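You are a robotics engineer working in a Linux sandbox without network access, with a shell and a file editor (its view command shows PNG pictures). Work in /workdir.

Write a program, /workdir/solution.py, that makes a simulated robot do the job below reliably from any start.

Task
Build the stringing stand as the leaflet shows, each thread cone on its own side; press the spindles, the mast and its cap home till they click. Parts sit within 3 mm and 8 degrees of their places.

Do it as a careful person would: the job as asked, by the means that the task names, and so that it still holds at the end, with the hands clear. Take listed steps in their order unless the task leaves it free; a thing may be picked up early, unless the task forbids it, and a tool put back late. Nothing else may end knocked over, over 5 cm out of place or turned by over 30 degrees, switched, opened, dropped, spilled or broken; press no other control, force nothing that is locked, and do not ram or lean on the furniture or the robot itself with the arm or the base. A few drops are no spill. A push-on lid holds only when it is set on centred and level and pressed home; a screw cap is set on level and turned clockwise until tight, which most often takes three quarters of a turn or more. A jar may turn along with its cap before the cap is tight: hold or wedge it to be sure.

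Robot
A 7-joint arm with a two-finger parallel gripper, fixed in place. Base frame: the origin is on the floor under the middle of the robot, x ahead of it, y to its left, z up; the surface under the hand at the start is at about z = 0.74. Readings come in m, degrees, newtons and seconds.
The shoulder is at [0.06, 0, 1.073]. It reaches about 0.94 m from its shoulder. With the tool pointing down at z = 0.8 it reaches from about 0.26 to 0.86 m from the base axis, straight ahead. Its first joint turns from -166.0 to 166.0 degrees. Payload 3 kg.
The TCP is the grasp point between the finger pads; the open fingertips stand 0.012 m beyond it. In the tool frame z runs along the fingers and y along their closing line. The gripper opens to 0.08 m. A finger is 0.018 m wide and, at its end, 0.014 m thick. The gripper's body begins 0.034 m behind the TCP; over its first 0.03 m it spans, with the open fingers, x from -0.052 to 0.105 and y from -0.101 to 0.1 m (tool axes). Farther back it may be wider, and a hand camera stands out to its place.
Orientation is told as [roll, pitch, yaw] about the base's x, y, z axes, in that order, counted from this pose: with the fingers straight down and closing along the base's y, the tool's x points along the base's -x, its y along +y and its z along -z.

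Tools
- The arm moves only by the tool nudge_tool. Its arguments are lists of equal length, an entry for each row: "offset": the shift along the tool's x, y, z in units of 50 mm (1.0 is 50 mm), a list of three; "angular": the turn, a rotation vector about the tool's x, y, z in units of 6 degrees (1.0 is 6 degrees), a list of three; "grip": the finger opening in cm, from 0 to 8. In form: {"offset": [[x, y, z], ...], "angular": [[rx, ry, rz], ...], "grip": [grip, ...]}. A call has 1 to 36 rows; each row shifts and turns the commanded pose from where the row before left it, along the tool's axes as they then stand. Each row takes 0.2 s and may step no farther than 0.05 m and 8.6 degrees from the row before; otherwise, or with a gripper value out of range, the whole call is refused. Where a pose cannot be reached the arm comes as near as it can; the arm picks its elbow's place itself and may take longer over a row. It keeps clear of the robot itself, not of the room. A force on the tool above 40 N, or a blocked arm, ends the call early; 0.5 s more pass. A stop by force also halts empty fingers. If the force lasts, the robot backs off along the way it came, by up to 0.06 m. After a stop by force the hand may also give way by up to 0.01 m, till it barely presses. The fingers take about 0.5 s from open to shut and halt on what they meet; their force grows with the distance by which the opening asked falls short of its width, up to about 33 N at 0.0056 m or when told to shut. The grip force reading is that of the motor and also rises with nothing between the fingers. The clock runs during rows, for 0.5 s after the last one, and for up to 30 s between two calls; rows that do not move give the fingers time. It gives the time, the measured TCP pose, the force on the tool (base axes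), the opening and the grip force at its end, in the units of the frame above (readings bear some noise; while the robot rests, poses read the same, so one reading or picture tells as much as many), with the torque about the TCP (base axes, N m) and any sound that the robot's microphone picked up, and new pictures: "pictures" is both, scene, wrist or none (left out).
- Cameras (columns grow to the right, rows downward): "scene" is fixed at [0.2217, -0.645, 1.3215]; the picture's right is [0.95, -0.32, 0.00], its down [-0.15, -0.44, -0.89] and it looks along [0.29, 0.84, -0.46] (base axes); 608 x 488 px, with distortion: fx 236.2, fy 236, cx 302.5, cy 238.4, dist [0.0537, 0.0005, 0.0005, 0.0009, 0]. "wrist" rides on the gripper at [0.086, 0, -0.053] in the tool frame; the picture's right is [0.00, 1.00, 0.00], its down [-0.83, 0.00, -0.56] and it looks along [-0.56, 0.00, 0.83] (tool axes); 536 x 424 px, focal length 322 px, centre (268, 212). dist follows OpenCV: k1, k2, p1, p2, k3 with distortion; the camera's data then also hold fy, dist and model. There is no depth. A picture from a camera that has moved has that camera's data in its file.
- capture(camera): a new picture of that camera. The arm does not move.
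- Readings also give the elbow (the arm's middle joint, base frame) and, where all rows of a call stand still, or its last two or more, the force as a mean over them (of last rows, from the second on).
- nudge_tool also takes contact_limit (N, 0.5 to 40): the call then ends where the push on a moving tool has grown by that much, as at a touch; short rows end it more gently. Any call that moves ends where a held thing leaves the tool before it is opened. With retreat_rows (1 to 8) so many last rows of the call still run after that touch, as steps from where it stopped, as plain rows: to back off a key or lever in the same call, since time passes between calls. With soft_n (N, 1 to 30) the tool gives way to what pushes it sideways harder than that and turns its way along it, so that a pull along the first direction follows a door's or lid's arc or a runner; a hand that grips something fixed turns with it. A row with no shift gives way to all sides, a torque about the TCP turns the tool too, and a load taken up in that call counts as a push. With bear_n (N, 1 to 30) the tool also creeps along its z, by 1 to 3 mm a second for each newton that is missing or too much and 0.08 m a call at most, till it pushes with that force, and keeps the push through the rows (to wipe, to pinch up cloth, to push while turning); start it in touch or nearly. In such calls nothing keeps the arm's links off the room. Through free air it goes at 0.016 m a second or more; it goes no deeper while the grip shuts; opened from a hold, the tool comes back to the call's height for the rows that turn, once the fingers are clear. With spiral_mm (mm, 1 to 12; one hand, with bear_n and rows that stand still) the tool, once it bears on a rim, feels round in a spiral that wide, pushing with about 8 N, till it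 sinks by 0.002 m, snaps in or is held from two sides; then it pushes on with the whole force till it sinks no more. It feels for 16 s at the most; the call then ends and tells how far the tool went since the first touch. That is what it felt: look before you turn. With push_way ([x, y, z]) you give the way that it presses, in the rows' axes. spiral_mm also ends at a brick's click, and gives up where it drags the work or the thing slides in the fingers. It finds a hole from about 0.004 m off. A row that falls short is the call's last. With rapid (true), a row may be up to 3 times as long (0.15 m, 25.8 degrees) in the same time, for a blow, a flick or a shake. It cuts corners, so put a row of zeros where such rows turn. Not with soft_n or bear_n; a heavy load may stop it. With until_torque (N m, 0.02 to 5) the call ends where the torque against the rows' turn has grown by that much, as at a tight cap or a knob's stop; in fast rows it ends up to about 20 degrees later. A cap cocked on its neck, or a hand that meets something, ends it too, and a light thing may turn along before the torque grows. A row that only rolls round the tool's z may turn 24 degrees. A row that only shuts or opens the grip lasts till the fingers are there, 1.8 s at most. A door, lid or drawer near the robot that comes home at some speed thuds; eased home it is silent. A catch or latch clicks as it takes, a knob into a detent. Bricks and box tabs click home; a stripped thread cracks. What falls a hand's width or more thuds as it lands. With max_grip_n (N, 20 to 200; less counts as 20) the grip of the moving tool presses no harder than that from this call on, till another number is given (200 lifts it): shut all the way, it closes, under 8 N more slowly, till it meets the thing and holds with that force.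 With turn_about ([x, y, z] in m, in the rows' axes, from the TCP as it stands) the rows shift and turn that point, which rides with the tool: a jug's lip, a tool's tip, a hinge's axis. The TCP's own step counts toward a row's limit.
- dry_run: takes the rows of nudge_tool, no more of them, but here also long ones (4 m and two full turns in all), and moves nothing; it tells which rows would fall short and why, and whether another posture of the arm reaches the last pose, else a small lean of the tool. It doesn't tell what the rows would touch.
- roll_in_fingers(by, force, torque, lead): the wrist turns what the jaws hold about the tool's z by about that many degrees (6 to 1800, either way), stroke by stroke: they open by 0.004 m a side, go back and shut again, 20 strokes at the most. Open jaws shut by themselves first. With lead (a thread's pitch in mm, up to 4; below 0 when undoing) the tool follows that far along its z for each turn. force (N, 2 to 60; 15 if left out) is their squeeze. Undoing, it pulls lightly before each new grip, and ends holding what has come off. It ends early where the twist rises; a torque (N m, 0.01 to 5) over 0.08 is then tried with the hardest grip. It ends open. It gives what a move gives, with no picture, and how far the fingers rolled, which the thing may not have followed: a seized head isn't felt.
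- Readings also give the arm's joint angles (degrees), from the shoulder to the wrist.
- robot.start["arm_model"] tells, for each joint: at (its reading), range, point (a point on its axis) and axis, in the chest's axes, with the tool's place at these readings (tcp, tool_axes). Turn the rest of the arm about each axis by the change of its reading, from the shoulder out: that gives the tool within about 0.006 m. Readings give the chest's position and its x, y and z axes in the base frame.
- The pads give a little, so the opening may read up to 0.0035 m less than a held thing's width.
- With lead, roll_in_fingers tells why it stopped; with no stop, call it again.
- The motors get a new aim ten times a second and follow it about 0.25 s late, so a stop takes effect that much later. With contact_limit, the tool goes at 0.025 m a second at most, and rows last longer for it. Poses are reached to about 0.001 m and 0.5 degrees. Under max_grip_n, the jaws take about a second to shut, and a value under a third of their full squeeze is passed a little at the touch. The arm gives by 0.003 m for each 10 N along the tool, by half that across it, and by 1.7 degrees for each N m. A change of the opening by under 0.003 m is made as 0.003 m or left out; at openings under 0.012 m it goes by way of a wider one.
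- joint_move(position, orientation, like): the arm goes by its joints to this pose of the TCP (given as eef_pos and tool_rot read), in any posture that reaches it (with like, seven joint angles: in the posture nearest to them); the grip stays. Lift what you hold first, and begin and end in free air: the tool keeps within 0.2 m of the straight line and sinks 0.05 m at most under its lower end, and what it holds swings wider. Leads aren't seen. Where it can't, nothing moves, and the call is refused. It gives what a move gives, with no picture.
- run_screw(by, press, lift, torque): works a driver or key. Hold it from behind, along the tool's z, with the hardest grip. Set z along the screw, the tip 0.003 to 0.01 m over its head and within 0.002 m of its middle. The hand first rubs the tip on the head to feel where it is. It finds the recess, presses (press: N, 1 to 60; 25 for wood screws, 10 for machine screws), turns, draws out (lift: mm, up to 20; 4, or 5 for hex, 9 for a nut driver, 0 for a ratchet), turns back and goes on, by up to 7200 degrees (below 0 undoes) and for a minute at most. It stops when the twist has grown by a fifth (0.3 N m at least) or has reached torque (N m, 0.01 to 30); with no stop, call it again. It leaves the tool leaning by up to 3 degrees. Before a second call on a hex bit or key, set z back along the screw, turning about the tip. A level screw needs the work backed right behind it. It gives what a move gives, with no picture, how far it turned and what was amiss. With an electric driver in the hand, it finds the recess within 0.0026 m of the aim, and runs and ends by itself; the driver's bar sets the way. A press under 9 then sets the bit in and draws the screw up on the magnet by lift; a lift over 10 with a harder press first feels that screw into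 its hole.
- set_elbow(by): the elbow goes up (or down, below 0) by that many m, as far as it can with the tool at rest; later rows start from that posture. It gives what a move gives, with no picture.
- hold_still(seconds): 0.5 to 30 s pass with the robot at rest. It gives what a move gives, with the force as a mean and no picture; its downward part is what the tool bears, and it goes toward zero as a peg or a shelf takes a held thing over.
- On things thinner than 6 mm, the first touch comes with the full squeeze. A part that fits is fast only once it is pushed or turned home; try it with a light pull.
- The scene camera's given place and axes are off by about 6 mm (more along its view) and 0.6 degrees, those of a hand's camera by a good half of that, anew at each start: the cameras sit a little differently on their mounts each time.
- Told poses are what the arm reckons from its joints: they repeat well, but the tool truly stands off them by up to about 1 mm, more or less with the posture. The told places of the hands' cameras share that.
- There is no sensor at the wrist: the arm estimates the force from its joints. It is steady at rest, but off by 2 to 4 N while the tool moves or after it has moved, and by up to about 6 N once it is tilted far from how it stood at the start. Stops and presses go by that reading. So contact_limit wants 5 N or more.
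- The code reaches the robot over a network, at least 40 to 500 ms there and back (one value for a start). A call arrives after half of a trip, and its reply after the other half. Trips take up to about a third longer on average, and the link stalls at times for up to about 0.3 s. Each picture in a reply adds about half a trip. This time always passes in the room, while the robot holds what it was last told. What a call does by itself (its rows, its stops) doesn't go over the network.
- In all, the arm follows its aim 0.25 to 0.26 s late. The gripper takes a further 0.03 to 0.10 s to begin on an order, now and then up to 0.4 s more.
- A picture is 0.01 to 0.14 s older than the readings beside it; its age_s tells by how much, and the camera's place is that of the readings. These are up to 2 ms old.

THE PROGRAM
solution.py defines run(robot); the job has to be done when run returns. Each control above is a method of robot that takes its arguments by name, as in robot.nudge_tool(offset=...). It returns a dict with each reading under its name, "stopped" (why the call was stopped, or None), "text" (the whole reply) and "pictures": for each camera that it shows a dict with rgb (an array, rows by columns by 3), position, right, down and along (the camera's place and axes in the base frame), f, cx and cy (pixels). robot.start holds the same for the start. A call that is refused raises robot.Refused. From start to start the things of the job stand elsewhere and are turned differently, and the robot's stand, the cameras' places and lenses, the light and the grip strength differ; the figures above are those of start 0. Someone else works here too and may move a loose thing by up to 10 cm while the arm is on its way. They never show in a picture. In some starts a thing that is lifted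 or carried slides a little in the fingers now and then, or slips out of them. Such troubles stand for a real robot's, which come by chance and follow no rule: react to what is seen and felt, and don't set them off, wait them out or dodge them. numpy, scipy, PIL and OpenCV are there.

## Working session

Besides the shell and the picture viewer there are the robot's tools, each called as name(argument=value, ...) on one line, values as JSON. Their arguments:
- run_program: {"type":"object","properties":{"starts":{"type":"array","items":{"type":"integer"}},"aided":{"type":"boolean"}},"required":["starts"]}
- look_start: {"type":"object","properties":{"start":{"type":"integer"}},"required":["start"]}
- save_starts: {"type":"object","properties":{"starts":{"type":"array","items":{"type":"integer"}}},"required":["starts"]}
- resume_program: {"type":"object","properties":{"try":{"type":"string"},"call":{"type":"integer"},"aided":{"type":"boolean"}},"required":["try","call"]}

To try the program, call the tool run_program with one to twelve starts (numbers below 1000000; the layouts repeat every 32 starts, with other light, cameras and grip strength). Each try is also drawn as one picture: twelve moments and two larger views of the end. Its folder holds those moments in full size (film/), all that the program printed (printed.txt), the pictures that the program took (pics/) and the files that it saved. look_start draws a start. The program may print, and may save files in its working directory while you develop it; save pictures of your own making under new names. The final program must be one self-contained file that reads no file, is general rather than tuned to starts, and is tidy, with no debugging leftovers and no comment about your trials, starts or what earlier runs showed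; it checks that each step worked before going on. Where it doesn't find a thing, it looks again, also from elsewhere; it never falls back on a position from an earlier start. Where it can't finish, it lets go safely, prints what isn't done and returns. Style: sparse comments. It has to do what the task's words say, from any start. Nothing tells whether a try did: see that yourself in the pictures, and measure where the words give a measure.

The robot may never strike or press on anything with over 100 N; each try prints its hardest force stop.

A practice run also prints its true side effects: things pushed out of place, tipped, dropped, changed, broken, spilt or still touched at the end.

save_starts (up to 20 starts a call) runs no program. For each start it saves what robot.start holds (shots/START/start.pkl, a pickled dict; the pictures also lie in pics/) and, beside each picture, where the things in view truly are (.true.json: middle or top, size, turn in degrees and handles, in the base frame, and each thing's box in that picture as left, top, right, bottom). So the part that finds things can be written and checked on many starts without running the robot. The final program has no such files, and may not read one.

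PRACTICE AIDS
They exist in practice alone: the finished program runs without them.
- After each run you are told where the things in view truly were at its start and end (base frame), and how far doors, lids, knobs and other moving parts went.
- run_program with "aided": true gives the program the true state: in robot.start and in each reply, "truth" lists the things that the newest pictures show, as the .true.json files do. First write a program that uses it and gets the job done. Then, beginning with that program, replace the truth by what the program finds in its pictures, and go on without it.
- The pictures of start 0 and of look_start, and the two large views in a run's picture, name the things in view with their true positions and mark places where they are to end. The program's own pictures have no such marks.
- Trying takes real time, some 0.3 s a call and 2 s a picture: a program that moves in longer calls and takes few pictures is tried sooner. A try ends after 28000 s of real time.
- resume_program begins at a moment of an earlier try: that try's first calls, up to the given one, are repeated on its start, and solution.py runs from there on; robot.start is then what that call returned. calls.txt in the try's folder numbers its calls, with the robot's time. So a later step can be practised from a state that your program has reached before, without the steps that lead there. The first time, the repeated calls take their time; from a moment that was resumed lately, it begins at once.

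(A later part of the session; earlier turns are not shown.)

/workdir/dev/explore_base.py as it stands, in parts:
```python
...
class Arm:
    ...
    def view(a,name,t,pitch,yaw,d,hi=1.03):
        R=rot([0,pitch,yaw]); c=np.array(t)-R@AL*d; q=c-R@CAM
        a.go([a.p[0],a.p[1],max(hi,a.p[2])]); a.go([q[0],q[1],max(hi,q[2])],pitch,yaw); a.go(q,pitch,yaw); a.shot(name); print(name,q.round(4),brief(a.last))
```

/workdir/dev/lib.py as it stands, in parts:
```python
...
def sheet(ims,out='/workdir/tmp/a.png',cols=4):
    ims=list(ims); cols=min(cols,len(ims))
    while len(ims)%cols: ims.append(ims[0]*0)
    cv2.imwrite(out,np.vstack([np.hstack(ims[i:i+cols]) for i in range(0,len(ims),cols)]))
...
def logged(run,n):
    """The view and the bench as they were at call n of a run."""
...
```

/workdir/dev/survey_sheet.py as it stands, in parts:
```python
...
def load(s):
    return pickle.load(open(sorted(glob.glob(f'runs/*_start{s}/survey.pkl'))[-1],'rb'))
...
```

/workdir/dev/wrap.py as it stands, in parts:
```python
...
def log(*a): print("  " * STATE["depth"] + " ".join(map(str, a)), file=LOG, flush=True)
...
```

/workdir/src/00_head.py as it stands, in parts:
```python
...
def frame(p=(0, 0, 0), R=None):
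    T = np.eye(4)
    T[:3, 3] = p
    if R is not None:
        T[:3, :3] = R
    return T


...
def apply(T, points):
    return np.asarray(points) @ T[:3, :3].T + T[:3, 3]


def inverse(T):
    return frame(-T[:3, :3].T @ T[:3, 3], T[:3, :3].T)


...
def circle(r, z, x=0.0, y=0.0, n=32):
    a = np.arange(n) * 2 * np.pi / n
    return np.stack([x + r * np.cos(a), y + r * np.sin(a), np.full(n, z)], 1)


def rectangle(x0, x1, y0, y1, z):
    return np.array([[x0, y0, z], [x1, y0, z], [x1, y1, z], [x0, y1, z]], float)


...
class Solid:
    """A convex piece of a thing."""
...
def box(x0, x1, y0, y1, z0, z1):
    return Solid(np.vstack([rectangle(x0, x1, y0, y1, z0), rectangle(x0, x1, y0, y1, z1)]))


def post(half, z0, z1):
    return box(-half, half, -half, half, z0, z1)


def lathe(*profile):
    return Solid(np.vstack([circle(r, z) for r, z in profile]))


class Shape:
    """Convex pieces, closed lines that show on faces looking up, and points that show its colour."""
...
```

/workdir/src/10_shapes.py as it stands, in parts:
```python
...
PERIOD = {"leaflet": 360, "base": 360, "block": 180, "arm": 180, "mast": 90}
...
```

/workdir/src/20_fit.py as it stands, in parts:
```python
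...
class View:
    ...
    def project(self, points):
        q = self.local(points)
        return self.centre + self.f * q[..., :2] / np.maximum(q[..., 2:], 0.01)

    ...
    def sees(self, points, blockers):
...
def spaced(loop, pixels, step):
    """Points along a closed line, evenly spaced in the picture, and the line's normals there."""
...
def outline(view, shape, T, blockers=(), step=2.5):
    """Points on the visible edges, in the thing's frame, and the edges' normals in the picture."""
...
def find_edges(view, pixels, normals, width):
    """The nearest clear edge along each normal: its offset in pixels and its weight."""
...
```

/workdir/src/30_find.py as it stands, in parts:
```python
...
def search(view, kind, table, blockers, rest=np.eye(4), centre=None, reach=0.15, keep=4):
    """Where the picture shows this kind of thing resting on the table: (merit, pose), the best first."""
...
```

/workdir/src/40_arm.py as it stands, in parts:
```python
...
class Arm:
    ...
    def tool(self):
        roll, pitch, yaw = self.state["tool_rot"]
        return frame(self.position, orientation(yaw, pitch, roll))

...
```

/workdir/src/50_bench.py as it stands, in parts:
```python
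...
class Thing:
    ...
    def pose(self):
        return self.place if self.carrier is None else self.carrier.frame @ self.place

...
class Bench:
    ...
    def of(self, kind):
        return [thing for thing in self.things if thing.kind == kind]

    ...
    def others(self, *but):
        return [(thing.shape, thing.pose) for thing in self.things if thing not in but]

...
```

```bash
cd /workdir && grep -n -B3 -A3 spiral runs/010_start22/solution.py | cut -c1-200 | head -40; cat runs/010_start22/printed.txt | cut -c1-260 | tail -30; cat runs/009_start22/printed.txt | cut -c1-260 | tail -12
```

```text
51-        a.rel([0,0,c[2]-a.p[2]],2)
52-    for dx,dy in((-2,0),(0,2.5),(3.5,-1)):
53-        a.go(c+[dx/1e3,dy/1e3,0],pitch,yaw); a.rel([0,0,-.005],3,contact_limit=5); a.say('touch')
54:        a.rel([0,0,0],2,bear_n=8,spiral_mm=5,push_way=(a.R.T@[0,0,-1]).tolist()); a.say('spiral'); a.shot(f'sp{dx}_{dy}')
55-        a.rel([0,0,c[2]-a.p[2]],4); a.say('out')
[ 0.4569 -0.0539  0.9301]
-2 0 [-1.6  0.2 -0.5] [ 0.  15.   8.4] -> [-1.6  0.2 -3. ] [0.0, 15.0, 8.4] [-0.9, 0.1, 0.3] 
-1 0 [-0.6  0.5 -0.2] [ 0.  15.   8.4] -> [-0.7  0.3 -2.8] [0.0, 15.0, 8.4] [0.1, 0.2, 0.3] 
-0.5 0 [-0.1 -1.  -0.6] [ 0.  15.   7.9] -> [-0.1 -0.8 -2.9] [0.0, 15.0, 7.9] [0.4, 0.9, 0.4] 
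0 0 [-0.1  0.1  0.4] [ 0.  15.   8.4] -> [-0.1  0.  -3.1] [0.0, 15.0, 8.4] [0.6, 1.0, 0.5] 
0.5 0 [ 0.5 -0.9 -0.4] [ 0.  15.   7.9] -> [ 0.1 -0.9 -3. ] [0.0, 15.0, 7.9] [0.5, 1.5, 1.4] 
1 0 [0.6 0.  0.1] [ 0.  15.   8.4] -> [ 0.6  0.  -2.9] [0.0, 15.0, 8.4] [0.1, 1.0, 0.4] 
1.5 0 [ 1.6 -0.5  0.2] [ 0.  15.   8.4] -> [ 1.8 -0.3 -9.1] [0.0, 14.9, 8.4] [0.7, 0.5, -0.2] IN
2 0 [ 1.4 -0.8 -0.7] [ 0.  14.9  8.4] -> [ 1.7 -0.6 -9.2] [0.0, 14.9, 8.4] [-0.4, -0.8, -0.3] IN
3 0 [2.9 0.1 0.5] [ 0.  14.9  8.4] -> [ 3.4  0.5 -9. ] [-0.1, 15.1, 8.4] [-0.8, -0.9, 0.0] IN
0.7 -2 [ 0.8 -2.2  0.1] [ 0.  14.9  8.4] -> [ 0.8 -2.4 -2.8] [0.0, 14.9, 8.4] [-0.1, -0.3, 0.8] 
0.7 -1.3 [ 0.3 -1.7 -0.3] [ 0.  14.9  8.4] -> [ 0.2 -1.6 -3. ] [0.0, 14.9, 8.4] [-1.2, -0.5, 0.6] 
0.7 -0.7 [-0.2 -0.2 -0.5] [-0.4 15.2  7.8] -> [ 0.3 -0.4 -2.9] [-0.4, 15.3, 7.8] [-0.9, -0.3, 1.2] 
0.7 0.7 [0.7 0.7 0.7] [ 0.  14.9  8.4] -> [ 0.5  0.5 -2.8] [0.0, 14.9, 8.4] [-0.7, 0.4, 1.3] 
0.7 1.3 [ 0.9  1.4 -0.1] [ 0.  14.9  7.9] -> [ 0.7  0.5 -3. ] [0.0, 14.9, 7.9] [0.5, -0.2, 1.4] 
0.7 2 [0.9 1.9 0.2] [ 0.  14.9  8.4] -> [ 1.2  1.7 -2.8] [0.0, 14.9, 8.4] [0.4, 0.0, 2.5] 
touch t284.1 p[0.4553, -0.055, 0.9302] r[-0.1, 15.6, 7.9] F[0.4, 0.3, 1.3] T[-0.06, 0.06, 0.0] w0.0147 ff25.4 st=stopped in row 3: the force on the tool changed by as much as was asked; the commanded pose now lies on the row's line, as far along as the tool go
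spiral t298.6 p[0.462, -0.0556, 0.9144] r[0.5, 16.1, 8.0] F[-0.5, -0.5, 1.3] T[-0.1, 0.09, -0.05] w0.0147 ff25.0 st=stopped in row 2: it sank and bears again, or is held from two sides; the commanded pose is now the measured one ['mean force: [-1.16, 0.34, 6.4
out t300.1 p[0.4613, -0.0555, 0.933] r[0.5, 16.1, 8.0] F[-0.3, -0.4, -2.9] T[-0.07, 0.13, -0.03] w0.0147 ff24.9 st=None ['stops so far: 1, the hardest at 40 N']
touch t302.3 p[0.4577, -0.0525, 0.9302] r[0.3, 15.1, 8.5] F[0.0, 0.5, 0.6] T[-0.1, 0.04, 0.04] w0.0147 ff24.9 st=stopped in row 3: the force on the tool changed by as much as was asked; the commanded pose now lies on the row's line, as far along as the tool go
spiral t313.8 p[0.4608, -0.0567, 0.9144] r[0.8, 15.3, 8.5] F[-2.2, -0.1, 0.8] T[-0.2, -0.23, -0.05] w0.0147 ff24.7 st=stopped in row 2: it sank and bears again, or is held from two sides; the commanded pose is now the measured one ['mean force: [-1.42, 0.81, 5
out t315.3 p[0.461, -0.057, 0.9325] r[0.8, 15.2, 8.6] F[-1.8, 0.3, -2.2] T[-0.19, -0.14, 0.0] w0.0147 ff25.3 st=None ['stops so far: 1, the hardest at 40 N']
touch t317.3 p[0.4605, -0.055, 0.9281] r[0.1, 15.2, 8.3] F[-1.2, -0.2, -0.7] T[-0.04, 0.0, 0.13] w0.0147 ff25.0 st=None ['stops so far: 1, the hardest at 40 N']
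spiral t335.5 p[0.4632, -0.0504, 0.9139] r[-0.3, 16.2, 8.2] F[-5.1, -1.6, 5.8] T[-0.48, 0.5, 0.01] w0.0147 ff24.9 st=None ['mean force: [-1.72, 0.31, 6.26]', 'the tool went since the first touch: [0.0021, 0.0046, -0.0002]', 'stops so far: 1, the hardest at 40 
out t337.0 p[0.4638, -0.0493, 0.9304] r[0.1, 15.0, 8.2] F[-0.6, -0.3, -2.9] T[-0.02, -0.03, -0.06] w0.0147 ff25.0 st=None ['stops so far: 1, the hardest at 40 N']
0.7 0.7 [ 1.   0.5 -0.1] [ 0.  20.1  0. ] -> [ 0.8  0.7 -3.1] [0.0, 20.1, 0.0] [-0.3, 2.4, 0.9] 
0.7 1.3 [ 1.1  1.4 -0.3] [ 0.3 19.9 -0.2] -> [ 0.5  1.7 -3.2] [0.2, 19.9, -0.2] [-0.7, 1.0, 0.0] 
0.7 2 [ 0.9  1.9 -0.2] [ 0.  20.1  0. ] -> [ 1.1  2.  -3. ] [0.0, 20.1, 0.0] [-1.2, 1.5, 0.0] 
touch t166.6 p[0.4451, 0.0148, 0.8455] r[0.2, 19.4, 0.1] F[0.0, 1.0, 1.4] T[-0.22, -0.01, -0.01] w0.0123 ff24.8 st=stopped in row 3: the force on the tool changed by as much as was asked; the commanded pose now lies on the row's line, as far along as the tool 
spiral t183.8 p[0.4426, 0.0193, 0.8441] r[-0.2, 20.0, -0.1] F[-3.5, -2.0, 7.3] T[-0.17, 0.09, -0.01] w0.0123 ff24.9 st=None ['mean force: [-0.12, 0.45, 7.68]', 'the tool went since the first touch: [-0.0027, 0.0043, -0.0013]', 'stops so far: 1, the hardest at 
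out t185.3 p[0.4431, 0.0207, 0.846] r[0.3, 19.8, 0.0] F[-1.3, 0.7, -3.0] T[-0.1, -0.03, -0.11] w0.0123 ff25.0 st=None ['stops so far: 1, the hardest at 40 N']
touch t187.3 p[0.4469, 0.0167, 0.8438] r[-0.2, 20.1, -0.1] F[-0.7, 0.4, 1.4] T[-0.15, -0.14, 0.05] w0.0123 ff25.0 st=None ['stops so far: 1, the hardest at 40 N']
spiral t204.3 p[0.4433, 0.0208, 0.8425] r[-0.4, 20.0, -0.7] F[-1.9, -3.6, 8.1] T[-0.22, 0.23, -0.01] w0.0123 ff25.1 st=None ['mean force: [0.03, -0.21, 7.66]', 'the tool went since the first touch: [-0.004, 0.0039, -0.0014]', 'stops so far: 1, the hardest at 4
out t205.8 p[0.4442, 0.0213, 0.8459] r[-0.1, 19.8, -0.6] F[-1.0, -0.2, -1.8] T[-0.12, 0.0, -0.04] w0.0123 ff25.3 st=None ['stops so far: 1, the hardest at 40 N']
touch t207.8 p[0.4499, 0.0134, 0.8439] r[-0.2, 19.8, -0.1] F[-0.7, -0.3, -0.2] T[-0.07, -0.02, 0.02] w0.0123 ff25.2 st=None ['stops so far: 1, the hardest at 40 N']
spiral t213.2 p[0.45, 0.0161, 0.8284] r[-0.3, 20.5, 0.1] F[-0.4, 0.3, 0.0] T[-0.19, -0.04, 0.01] w0.0123 ff25.0 st=stopped in row 2: it sank and bears again, or is held from two sides; the commanded pose is now the measured one ['mean force: [-0.69, -0.48, 5.1
out t214.8 p[0.4498, 0.0158, 0.8488] r[-0.3, 20.5, 0.1] F[0.3, 0.1, -2.5] T[-0.1, 0.11, -0.08] w0.0123 ff25.1 st=None ['stops so far: 1, the hardest at 40 N']
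```

```bash
cd /workdir && cat > dev/crop.py <<'E'
exec(open('/workdir/dev/lib.py').read())
import re
def views_after(run,step,what,k=1):
    txt=open(f'/workdir/runs/{run}/log.txt').read()
    part=txt.split('> mount '+step)[-1] if step else txt
    return [int(x) for x in re.findall(what+r' view(\d+)',part)][k-1]
def crop(v,shape,T,size=530,over=False,bl=()):
    u=v.project(apply(T,shape.points)); u=np.clip(u,0,[536,424]); lo,hi=u.min(0),u.max(0); c=(lo+hi)/2; k=min(8,size/((hi-lo).max()+16))
    Mx=np.array([[k,0,size/2-k*c[0]],[0,k,size/2-k*c[1]]]); im=cv2.warpAffine((255*(v.rgb[:,:,::-1]/255)**.7).astype(np.uint8),Mx,(size,size),flags=cv2.INTER_CUBIC)
    if over:
        P,n=outline(v,shape,T,bl,step=max(2.5,12/k))
        for q in v.project(apply(T,P))@Mx[:,:2].T+Mx[:,2]: cv2.circle(im,(int(q[0]*16),int(q[1]*16)),14,(0,0,255),-1,cv2.LINE_AA,4)
    return np.ascontiguousarray(im[::-1,::-1])
if __name__=='__main__':
    ims=[]
    for run,step,what,k,kind in [('018_start8','bead cup','fit_held',2,'cup'),('018_start11','bead cup','fit_held',2,'cup'),('018_start15','bead cup','fit_held',2,'cup'),('018_start9','bead cup','fit_upright',1,'cup'),
        ('018_start8','lime cone','fit_upright',1,'lime'),('018_start11','violet cone','fit_held',2,'violet'),('018_start15','seat for the lime','fit_held',2,'seat'),('018_start9','mast cap','fit_held',2,'cap'),
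        ('018_start9','guide arm','fit_held',2,'mast'),('018_start11','guide arm','fit_held',1,'mast'),('018_start10','seat for the lime','fit_upright',1,'seat'),('018_start18','spindle for the lime','fit_upright',1,'spindle')]:
        v,b=logged(run,views_after(run,step,what,k))
        t=min(b.of(kind),key=lambda t:np.linalg.norm(t.middle-v.tool[:3,3]))
        ims.append(crop(v,t.shape,t.pose,500))
    sheet(ims)
E
python3 dev/crop.py
```

```text
(no output)
```

View /workdir/tmp/a.png

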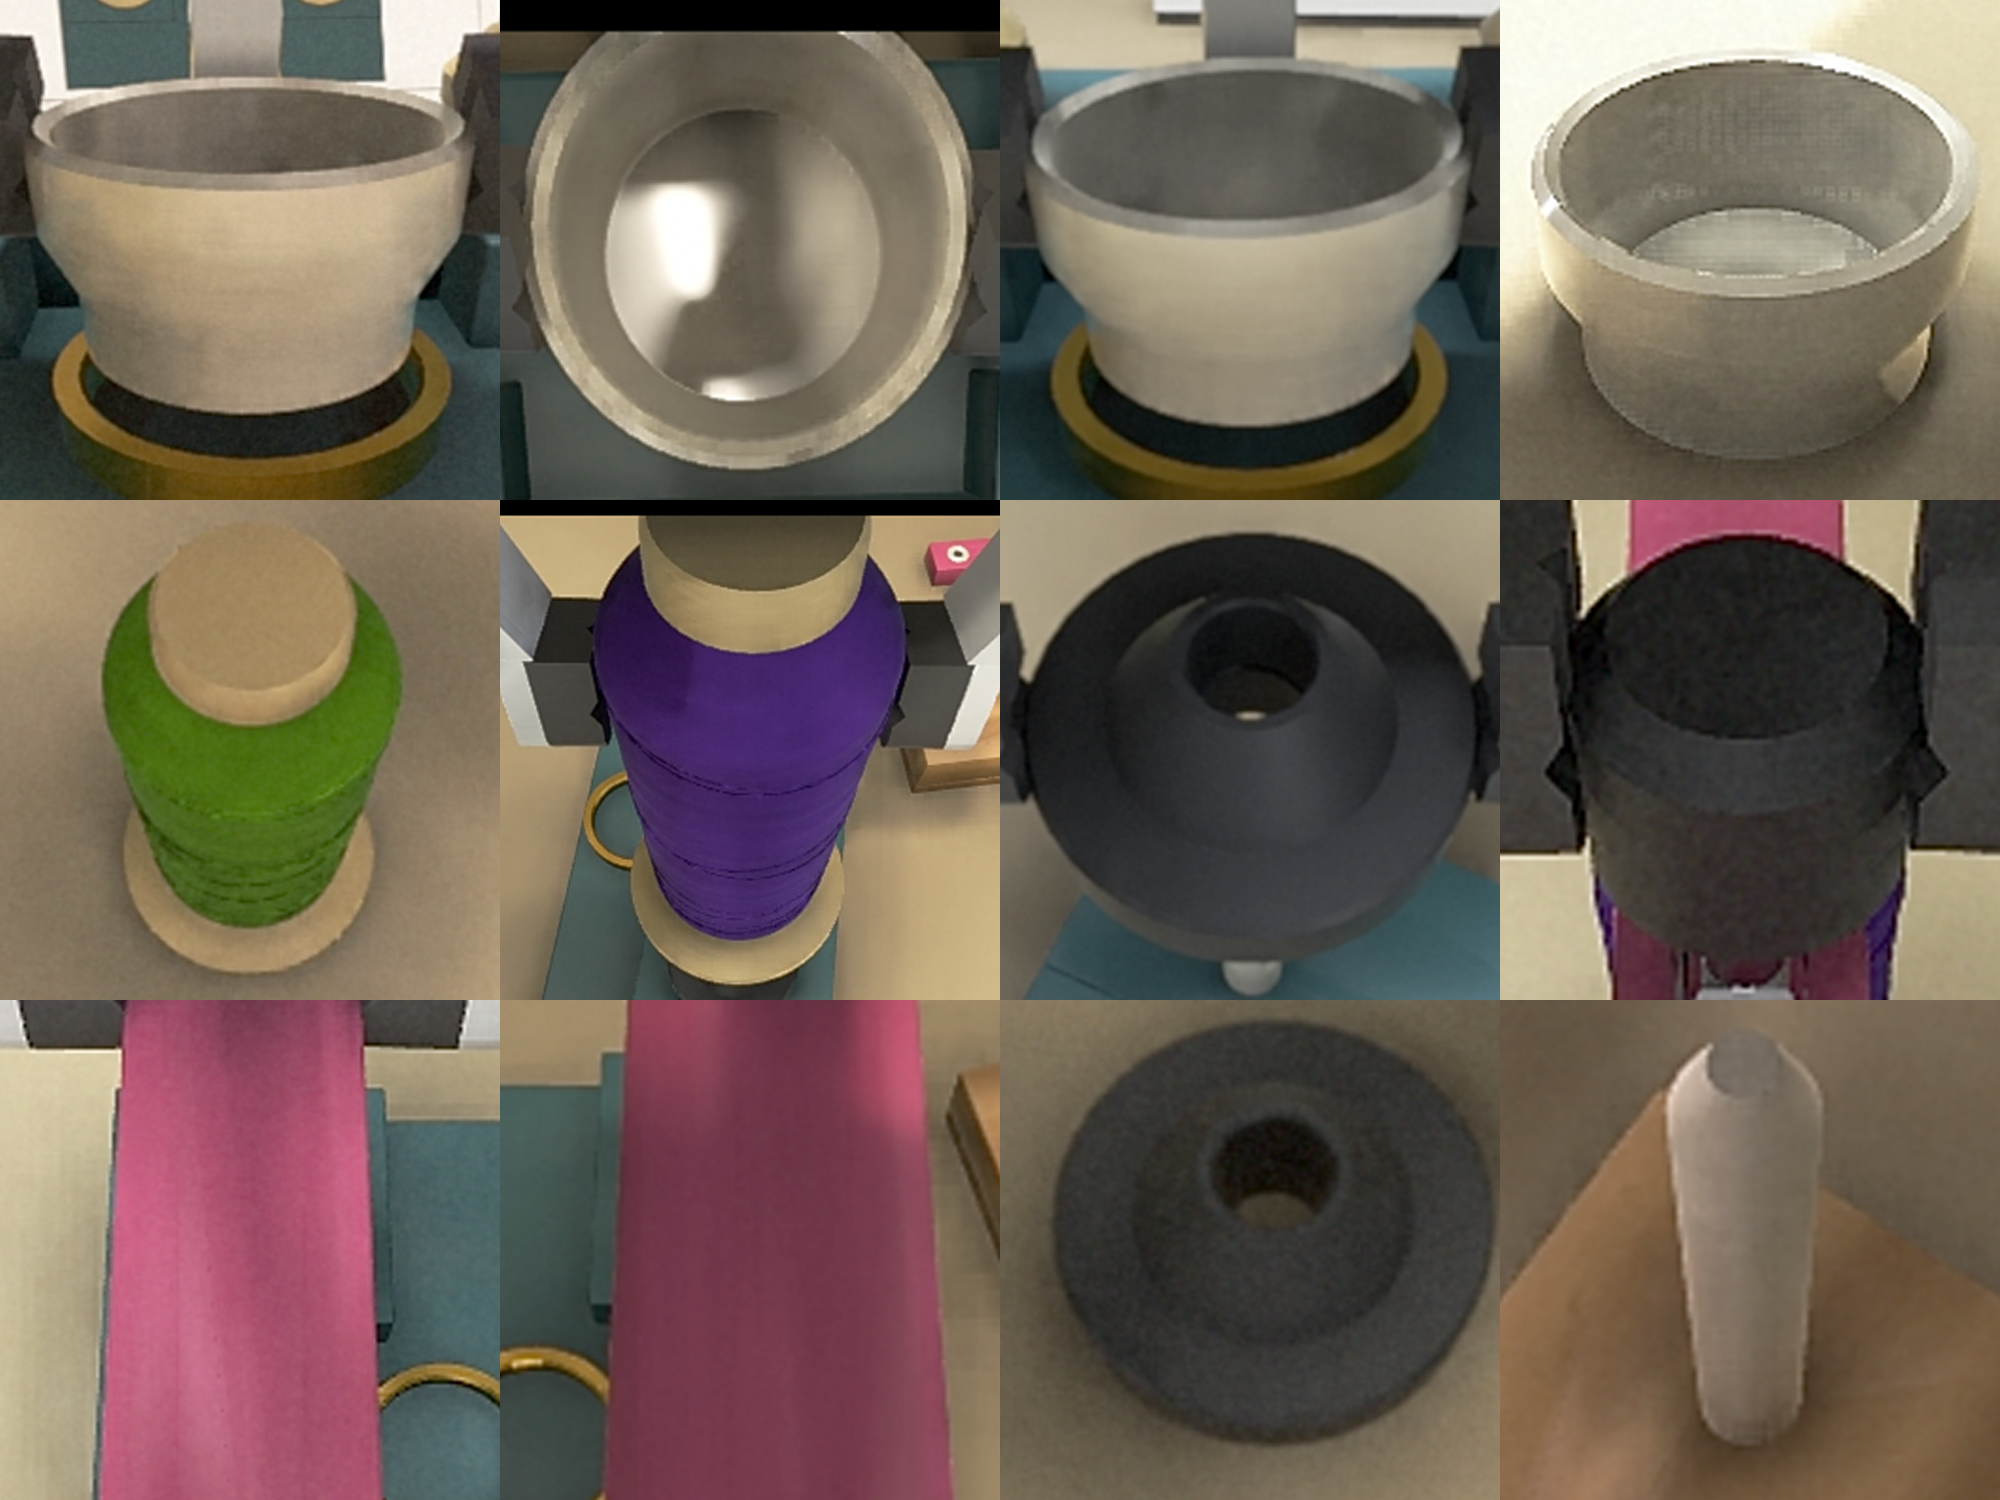

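```bash
cd /workdir && cat > dev/bundle.py <<'E'
exec(open('/workdir/dev/lib.py').read())
import os,re
def M(f):
    return lambda p: f(**{k:v/1000 for k,v in p.items()})
def base_shape(X,Y,Yf,z0,zp,D,ys,xn,yn,rh,sx,sy,sq,ro,ri,zr,ry):
    deck=np.array([[-X,Y,D],[X,Y,D],[X,ys,D],[xn,ys,D],[xn,yn,D],[-xn,yn,D],[-xn,ys,D],[-X,ys,D]])
    return Shape([box(-X,X,Yf,Y,z0,zp),box(-X,X,yn,Y,z0,D),box(-X,-xn,ys,Y,z0,D),box(xn,X,ys,Y,z0,D),Solid(np.vstack([circle(ro,zp,0,ry),circle(ro,zr,0,ry)]))],
      [deck]+[circle(rh,D,s*sx,sy,16) for s in(-1,1)]+[rectangle(-sq,sq,sy-sq,sy+sq,D),circle(ro,zr,0,ry),circle(ri,zr,0,ry)])
MODELS={
 'base':(M(base_shape),dict(X=115,Y=65,Yf=-65,z0=1,zp=6,D=26,ys=-20,xn=36,yn=0,rh=4.6,sx=70,sy=20,sq=5,ro=27.4,ri=23.4,zr=14.7,ry=-35)),
 'cup':(M(lambda r0,r1,z1,r2,z2,r3,z3,r4,z4,ri:Shape([lathe((r0,0),(r0+(r1-r0)*1.3,z1*1.3)),lathe((r1-(r2-r1)*.3,z1-(z2-z1)*.3),(r2,z2),(r3,z3),(r4,z4))],[circle(r3,z3),circle(ri,z4)])),dict(r0=21.5,r1=22,z1=10,r2=25.5,z2=17,r3=25.8,z3=25.8,r4=24.8,z4=27,ri=23.5)),
 'cone':(M(lambda r0,r1,z1,r2,z2,r3,r4,z4,r5,z5,r6,r7,z7:Shape([lathe((r0,0),(r1,z1),(r2,z2)),lathe((r3,z2-.002),(r4,z4),(r5,z5)),lathe((r6,z5-.002),(r7,z7))],[circle(r7,z7)])),dict(r0=30,r1=31,z1=4,r2=24,z2=15,r3=22.5,r4=22.8,z4=98.5,r5=14.6,z5=109.5,r6=13.5,r7=12.5,z7=117)),
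 'seat':(M(lambda r0,r1,z1,r2,r3,z3,rh:Shape([lathe((r0,0),(r1,z1)),lathe((r2,z1),(r3,z3))],[circle(r1,z1),circle(rh,z3,n=16)])),dict(r0=28,r1=28,z1=9.6,r2=18,r3=10,z3=22,rh=7.4)),
 'cap':(M(lambda r0,r1,z1,r2,z2:Shape([lathe((r0,0),(r1,z1),(r2,z2))],[circle(r2,z2)])),dict(r0=12,r1=12,z1=15.7,r2=9.3,z2=18.7)),
 'arm':(M(lambda X,Y,Z,sq,ro,ri,ze,sx:Shape([box(-X,X,-Y,Y,0,Z)],[rectangle(-sq,sq,-sq,sq,Z)]+[circle(r,ze,s*sx,n=16) for s in(-1,1) for r in(ro,ri)])),dict(X=85,Y=10.9,Z=11.8,sq=5.2,ro=6.4,ri=2.5,ze=12.3,sx=70)),
 'spindle':(M(lambda r0,r1,zs,r2,z2,r3,z3,rt:Shape([lathe((r0,0),(r1,.002),(r1,zs)),lathe((r2,zs),(rt,z2),(r3,z3))],[circle(r3,z3,n=12)])),dict(r0=3,r1=4.2,zs=15,r2=6.5,rt=6.5,z2=93,r3=3.1,z3=101.2)),
 'mast':(M(lambda h0,z0,h1,z1,h2,z2,r3,z3,r4,z4:Shape([post(h0,0,z0),post(h1,z0,z1),post(h2,z1,z2),lathe((r3,z2),(r3,z3),(r4,z4))],[rectangle(-h1,h1,-h1,h1,z1),rectangle(-h2,h2,-h2,h2,z2)])),dict(h0=4.6,z0=17,h1=7.4,z1=177.5,h2=4.8,z2=188,r3=3.3,z3=197,r4=2.7,z4=199)),
 'block':(M(lambda X,Y,Z,Xt,Yt:Shape([Solid(np.vstack([rectangle(-X,X,-Y,Y,0),rectangle(-Xt,Xt,-Yt,Yt,Z)]))],[rectangle(-Xt,Xt,-Yt,Yt,Z)])),dict(X=85,Y=35,Z=28,Xt=85,Yt=35)),
}
def verts(shape): return np.vstack([s.points for s in shape.solids]+list(shape.marks))
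def outline2(view,shape,T,blockers,step=2.5):
    V=verts(shape); loops=[]; o=0
    for s in shape.solids:
        h=cv2.convexHull(view.project(apply(T,s.points)).astype(np.float32),returnPoints=False)[:,0]; loops.append(o+h); o+=len(s.points)
    eye=apply(inverse(T),view.eye)
    for m in shape.marks:
        if eye[2]>m[0,2]+.01: loops.append(o+np.arange(len(m)))
        o+=len(m)
    E=np.eye(len(V)); W,N=zip(*[spaced(E[l],view.project(apply(T,V[l])),step) for l in loops]); W,N=np.vstack(W),np.vstack(N)
    seen=view.sees(apply(T,W@V),[(shape,T),*blockers]); return W[seen],N[seen]
def dataset(kind,runs,limit):
    out=[]; kinds=('lime','violet') if kind=='cone' else (kind,)
    for run in runs:
        txt=open(run+'/log.txt').read()
        m=re.search(r'calibrate.*-> ([\d.]+)',txt)
        if not m or float(m.group(1))<.3: continue
        for f in sorted(glob.glob(run+'/v*.pkl'),key=lambda f:int(re.findall(r'v(\d+).pkl',f)[0])):
            n=int(re.findall(r'v(\d+).pkl',f)[0]); d=pickle.load(open(f,'rb'))
            if d['tool'][2,3]>1.0 and kind not in('base','block') or not any(k in kinds for k,_,_ in d['things']): continue
            out.append((run,n))
    rng=np.random.default_rng(0); rng.shuffle(out); data=[]; cnt={}
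    for run,n in out:
        v,b=logged(run,int(n))
        for t in b.things:
            if t.kind in kinds and np.linalg.norm(t.middle-v.eye)<(.42 if kind in('base','block') else .25):
                mode='hand' if t.carrier is b.arm else 'table' if t.carrier is None else 'on'
                key=(run,mode,round(v.pose[2,2],1))
                if cnt.get(key,0)>=(3 if kind=='base' else 2): continue
                P,_=outline(v,t.shape,t.pose,b.others(t))
                if len(P)>60: data.append([v,t.pose,b.others(t),mode,np.zeros(5+1),run[-11:]+':'+str(n)]); cnt[key]=cnt.get(key,0)+1
        if len(data)>=limit: break
    return data
def posed(T,u,mid): 
    c=apply(T,mid); return frame(c+u[:3])@frame(R=Rotation.from_rotvec(u[3:],degrees=True).as_matrix())@frame(-c)@T
def bundle(kind,data,widths=(4,3,2.5,2,1.5,1.5),fixed=()):
    f,p0=MODELS[kind]; p=dict(p0); keys=[k for k in p if k not in fixed]
    for width in widths:
        shape=f(p); V=verts(shape); dV=[(verts(f({**p,k:p[k]+.01}))-V)/.01 for k in keys]; mid=f(p0).middle
        rows=[]; sup=[]
        for d in data:
            v,T0,bl,mode,u,_=d; T=posed(T0,u,mid); W,N=outline2(v,shape,T,bl)
            if len(W)<20: sup.append(0); rows.append(None); continue
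            px=v.project(apply(T,W@V)); off,w=find_edges(v,px,N,width); tgt=px+off[:,None]*N
            res=lambda P,T:((v.project(apply(T,P))-tgt)*N).sum(1)
            r=res(W@V,T); yaw=1 if kind in PERIOD else .001
            sp=np.array({'table':[.001,.001,.0004,.05,.05,yaw],'on':[.001,.001,.0006,.5,.5,yaw],'hand':[.0007,.0007,.0007,.7,.7,yaw]}[mode])
            Ju=np.stack([(res(W@V,posed(T0,u+e,mid))-r)/.01 for e in np.diag(sp)*.01],1); Jp=np.stack([(res(W@(V+.01*e),T)-r)/.01 for e in dV],1)
            rows.append((r,w*.3,Ju,Jp,sp)); sup.append(np.mean(w*np.exp(-r**2)))
        good=np.array(sup)>(np.median(sup)*.6 if width<3 else 0)
        dp=np.zeros(len(keys)); du=[np.zeros(6) for _ in data]
        for it in range(4):
            A=np.eye(len(keys))/1.0; g=-np.array([p[k]-p0[k] for k in keys])/1.0; keep=[]
            for i,(d,row) in enumerate(zip(data,rows)):
                if row is None: keep.append(None); continue
                r,w,Ju,Jp,sp=row; w=w/(1+((r+Ju@du[i]+Jp@dp)/(.3*width))**2)
                H=np.linalg.inv(Ju.T@(Ju*w[:,None])+np.eye(6)); gu=-Ju.T@(w*r)-d[4]/sp; B=Ju.T@(Jp*w[:,None]); keep.append((H,gu,B))
                if good[i]: A+=Jp.T@(Jp*w[:,None])-B.T@H@B; g+=-Jp.T@(w*r)-B.T@H@gu
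            dp=np.linalg.solve(A,g); du=[np.zeros(6) if k is None else k[0]@(k[1]-k[2]@dp) for k in keep]
        for k,x in zip(keys,dp): p[k]+=x
        for d,x,row in zip(data,du,rows):
            if row is not None: d[4]=d[4]+x*row[4]
    print(kind,len(data),'support %.3f'%np.median(sup),' '.join('%s=%.2f(%.2f)'%(k,p[k],s) for k,s in zip(keys,np.sqrt(np.diag(np.linalg.inv(A))))))
    for mode in('table','on','hand'):
        U=np.array([d[4] for d,ok in zip(data,good) if d[3]==mode and ok])
        if len(U): print('   ',mode,len(U),'dz %.2f sd %.2f'%(U[:,2].mean()*1e3,U[:,2].std()*1e3),'dxy sd %.2f'%(U[:,:2].std()*1e3))
    return f(p),mid
if __name__=='__main__':
    exec(open('/workdir/dev/crop.py').read().split("if __name__")[0].split('\n',1)[1])
    runs=sorted(glob.glob('/workdir/runs/018_*')); ims=[]
    for kind in sys.argv[1:]:
        data=dataset(kind,runs,90); shape,mid=bundle(kind,data)
        ims+=[crop(d[0],shape,posed(d[1],d[4],mid),500,True,d[2]) for d in data[:4]]
    sheet(ims,out='/workdir/tmp/%s.png'%sys.argv[1])
E
(time python3 dev/bundle.py base cup cone seat) 2>&1 | grep -v "^$\|user\|sys" & (python3 dev/bundle.py cap arm spindle mast block) ; wait
```

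```text
cap 38 support 0.561 r0=11.98(0.06) r1=12.06(0.06) z1=15.50(0.14) r2=9.17(0.03) z2=18.52(0.11)
    table 17 dz 0.03 sd 0.08 dxy sd 0.62
    hand 19 dz 0.10 sd 0.26 dxy sd 0.16
arm 58 support 0.682 X=84.95(0.12) Y=10.94(0.02) Z=11.86(0.17) sq=5.39(0.03) ro=6.31(0.02) ri=2.91(0.02) ze=12.22(0.18) sx=70.04(0.10)
    table 17 dz 0.09 sd 0.16 dxy sd 0.63
    on 17 dz -0.24 sd 0.23 dxy sd 0.34
    hand 18 dz 0.15 sd 0.27 dxy sd 0.21
spindle 69 support 0.693 r0=3.00(1.00) r1=4.49(0.14) zs=15.55(0.29) r2=6.61(0.03) rt=6.58(0.03) z2=93.05(0.19) r3=3.04(0.03) z3=101.31(0.17)
    on 35 dz 0.05 sd 0.10 dxy sd 0.64
    hand 34 dz -0.06 sd 0.11 dxy sd 0.21
mast 54 support 0.445 h0=4.53(0.28) z0=17.28(0.55) h1=7.29(0.02) z1=177.82(0.20) h2=4.99(0.02) z2=187.76(0.19) r3=3.65(0.05) z3=196.95(0.59) r4=2.63(0.38) z4=199.22(0.55)
    on 34 dz -0.04 sd 0.10 dxy sd 0.40
    hand 19 dz 0.12 sd 0.20 dxy sd 0.15
block 38 support 0.607 X=84.59(0.17) Y=34.70(0.09) Z=27.93(0.15) Xt=84.96(0.08) Yt=34.98(0.04)
    table 38 dz 0.02 sd 0.11 dxy sd 0.47
base 84 support 0.615 X=115.01(0.07) Y=64.90(0.12) Yf=-65.04(0.12) z0=0.98(0.13) zp=6.83(0.12) D=25.77(0.10) ys=-19.71(0.11) xn=36.33(0.06) yn=0.08(0.12) rh=4.84(0.08) sx=70.10(0.12) sy=20.04(0.13) sq=5.27(0.05) ro=27.20(0.02) ri=23.64(0.02) zr=15.32(0.10) ry=-35.04(0.11)
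    table 83 dz 0.00 sd 0.23 dxy sd 0.46
cup 32 support 0.655 r0=21.87(0.06) r1=22.03(0.11) z1=8.43(0.26) r2=25.86(0.07) z2=15.70(0.21) r3=26.17(0.03) z3=25.93(0.06) r4=23.71(0.34) z4=26.35(0.06) ri=22.89(0.03)
    table 11 dz 0.14 sd 0.27 dxy sd 0.55
    hand 18 dz -0.02 sd 0.22 dxy sd 0.42
cone 90 support 0.621 r0=29.62(0.14) r1=31.36(0.04) z1=4.29(0.20) r2=22.94(0.34) z2=14.57(0.23) r3=22.84(0.04) r4=23.17(0.04) z4=98.10(0.16) r5=14.84(0.58) z5=109.92(0.81) r6=14.83(0.18) r7=13.08(0.03) z7=117.25(0.13)
    table 26 dz 0.04 sd 0.14 dxy sd 0.55
    on 44 dz -0.01 sd 0.32 dxy sd 0.65
    hand 20 dz -0.18 sd 0.25 dxy sd 0.28
seat 86 support 0.553 r0=27.85(0.04) r1=28.10(0.02) z1=9.93(0.07) r2=17.65(0.03) r3=9.69(0.06) z3=21.53(0.08) rh=7.16(0.02)
    table 23 dz 0.06 sd 0.15 dxy sd 0.73
    on 35 dz 0.17 sd 0.31 dxy sd 0.37
    hand 25 dz -0.24 sd 0.23 dxy sd 0.23
real	1m11.450s
```

View /workdir/tmp/base.png

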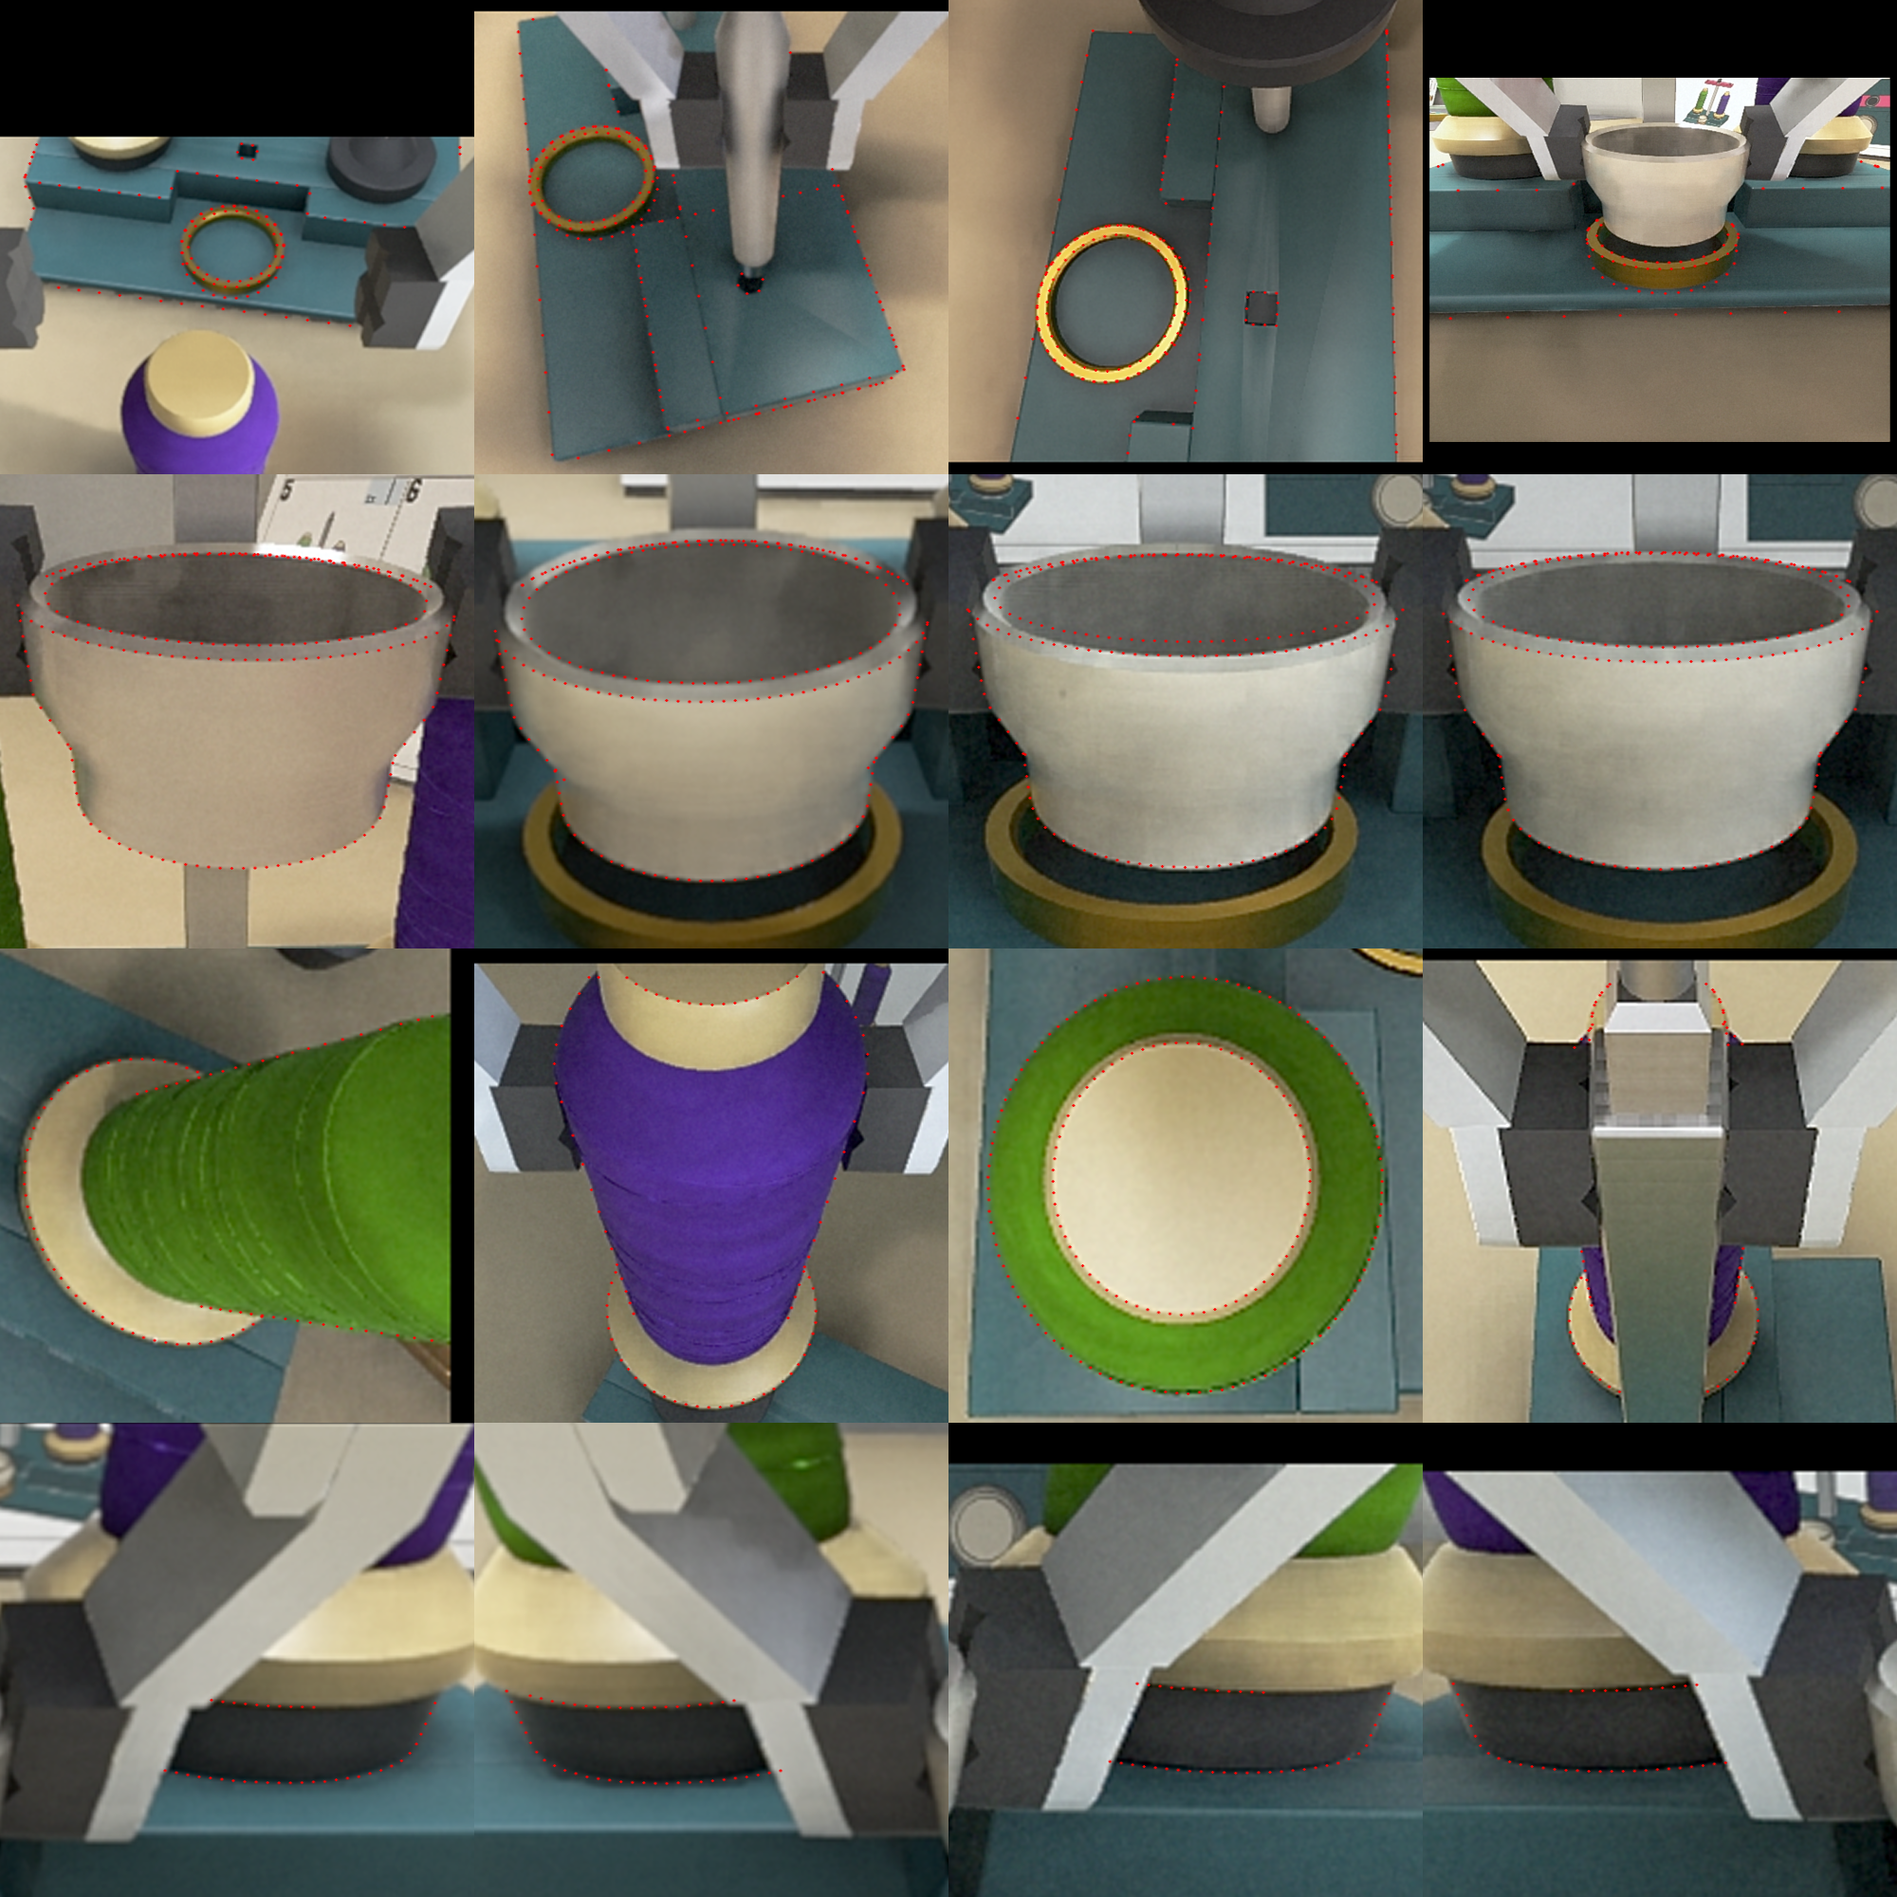

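```bash
cd /workdir && python3 - <<'E'
s=open('dev/bundle.py').read()
import re
i=s.index(" 'cup':"); j=s.index("\n",i)
s=s[:i]+""" 'cup':(M(lambda r0,r1,z1,r2,z2,r3,z3,r4,z4,ri:Shape([lathe((r0,0),(r0+(r1-r0)*1.3,z1*1.3)),lathe((r1-(r2-r1)*.3,z1-(z2-z1)*.3),(r2,z2),(r3,z3))],[circle(r3,z3),circle(r4,z4),circle(ri,z3)])),dict(r0=21.9,r1=22,z1=8.4,r2=25.9,z2=15.7,r3=26.1,z3=26,r4=24.6,z4=27.2,ri=23)),"""+s[j:]
s=s.replace("box(-X,-xn,ys,Y,z0,D),box(xn,X,ys,Y,z0,D)","box(-X,-xn,ys,yn+.001,z0,D),box(xn,X,ys,yn+.001,z0,D)")
s=s.replace("shape,mid=bundle(kind,data)","shape,mid=bundle(kind,data,(2.5,2,2,1.5,1.5,1.2) if kind=='cup' else (4,3,2.5,2,1.5,1.5))").replace("data[:4]","data[:12 if len(sys.argv)==2 else 4]").replace("runs/018_*","runs/01[78]_*")
open('dev/bundle.py','w').write(s)
E
python3 dev/bundle.py cup
```

```text
cup 35 support 0.560 r0=21.96(0.07) r1=22.04(0.11) z1=8.26(0.27) r2=25.90(0.07) z2=15.71(0.22) r3=26.15(0.03) z3=26.13(0.06) r4=24.59(0.03) z4=27.19(0.07) ri=22.92(0.03)
    table 11 dz 0.14 sd 0.31 dxy sd 0.59
    hand 18 dz -0.04 sd 0.26 dxy sd 0.42
```

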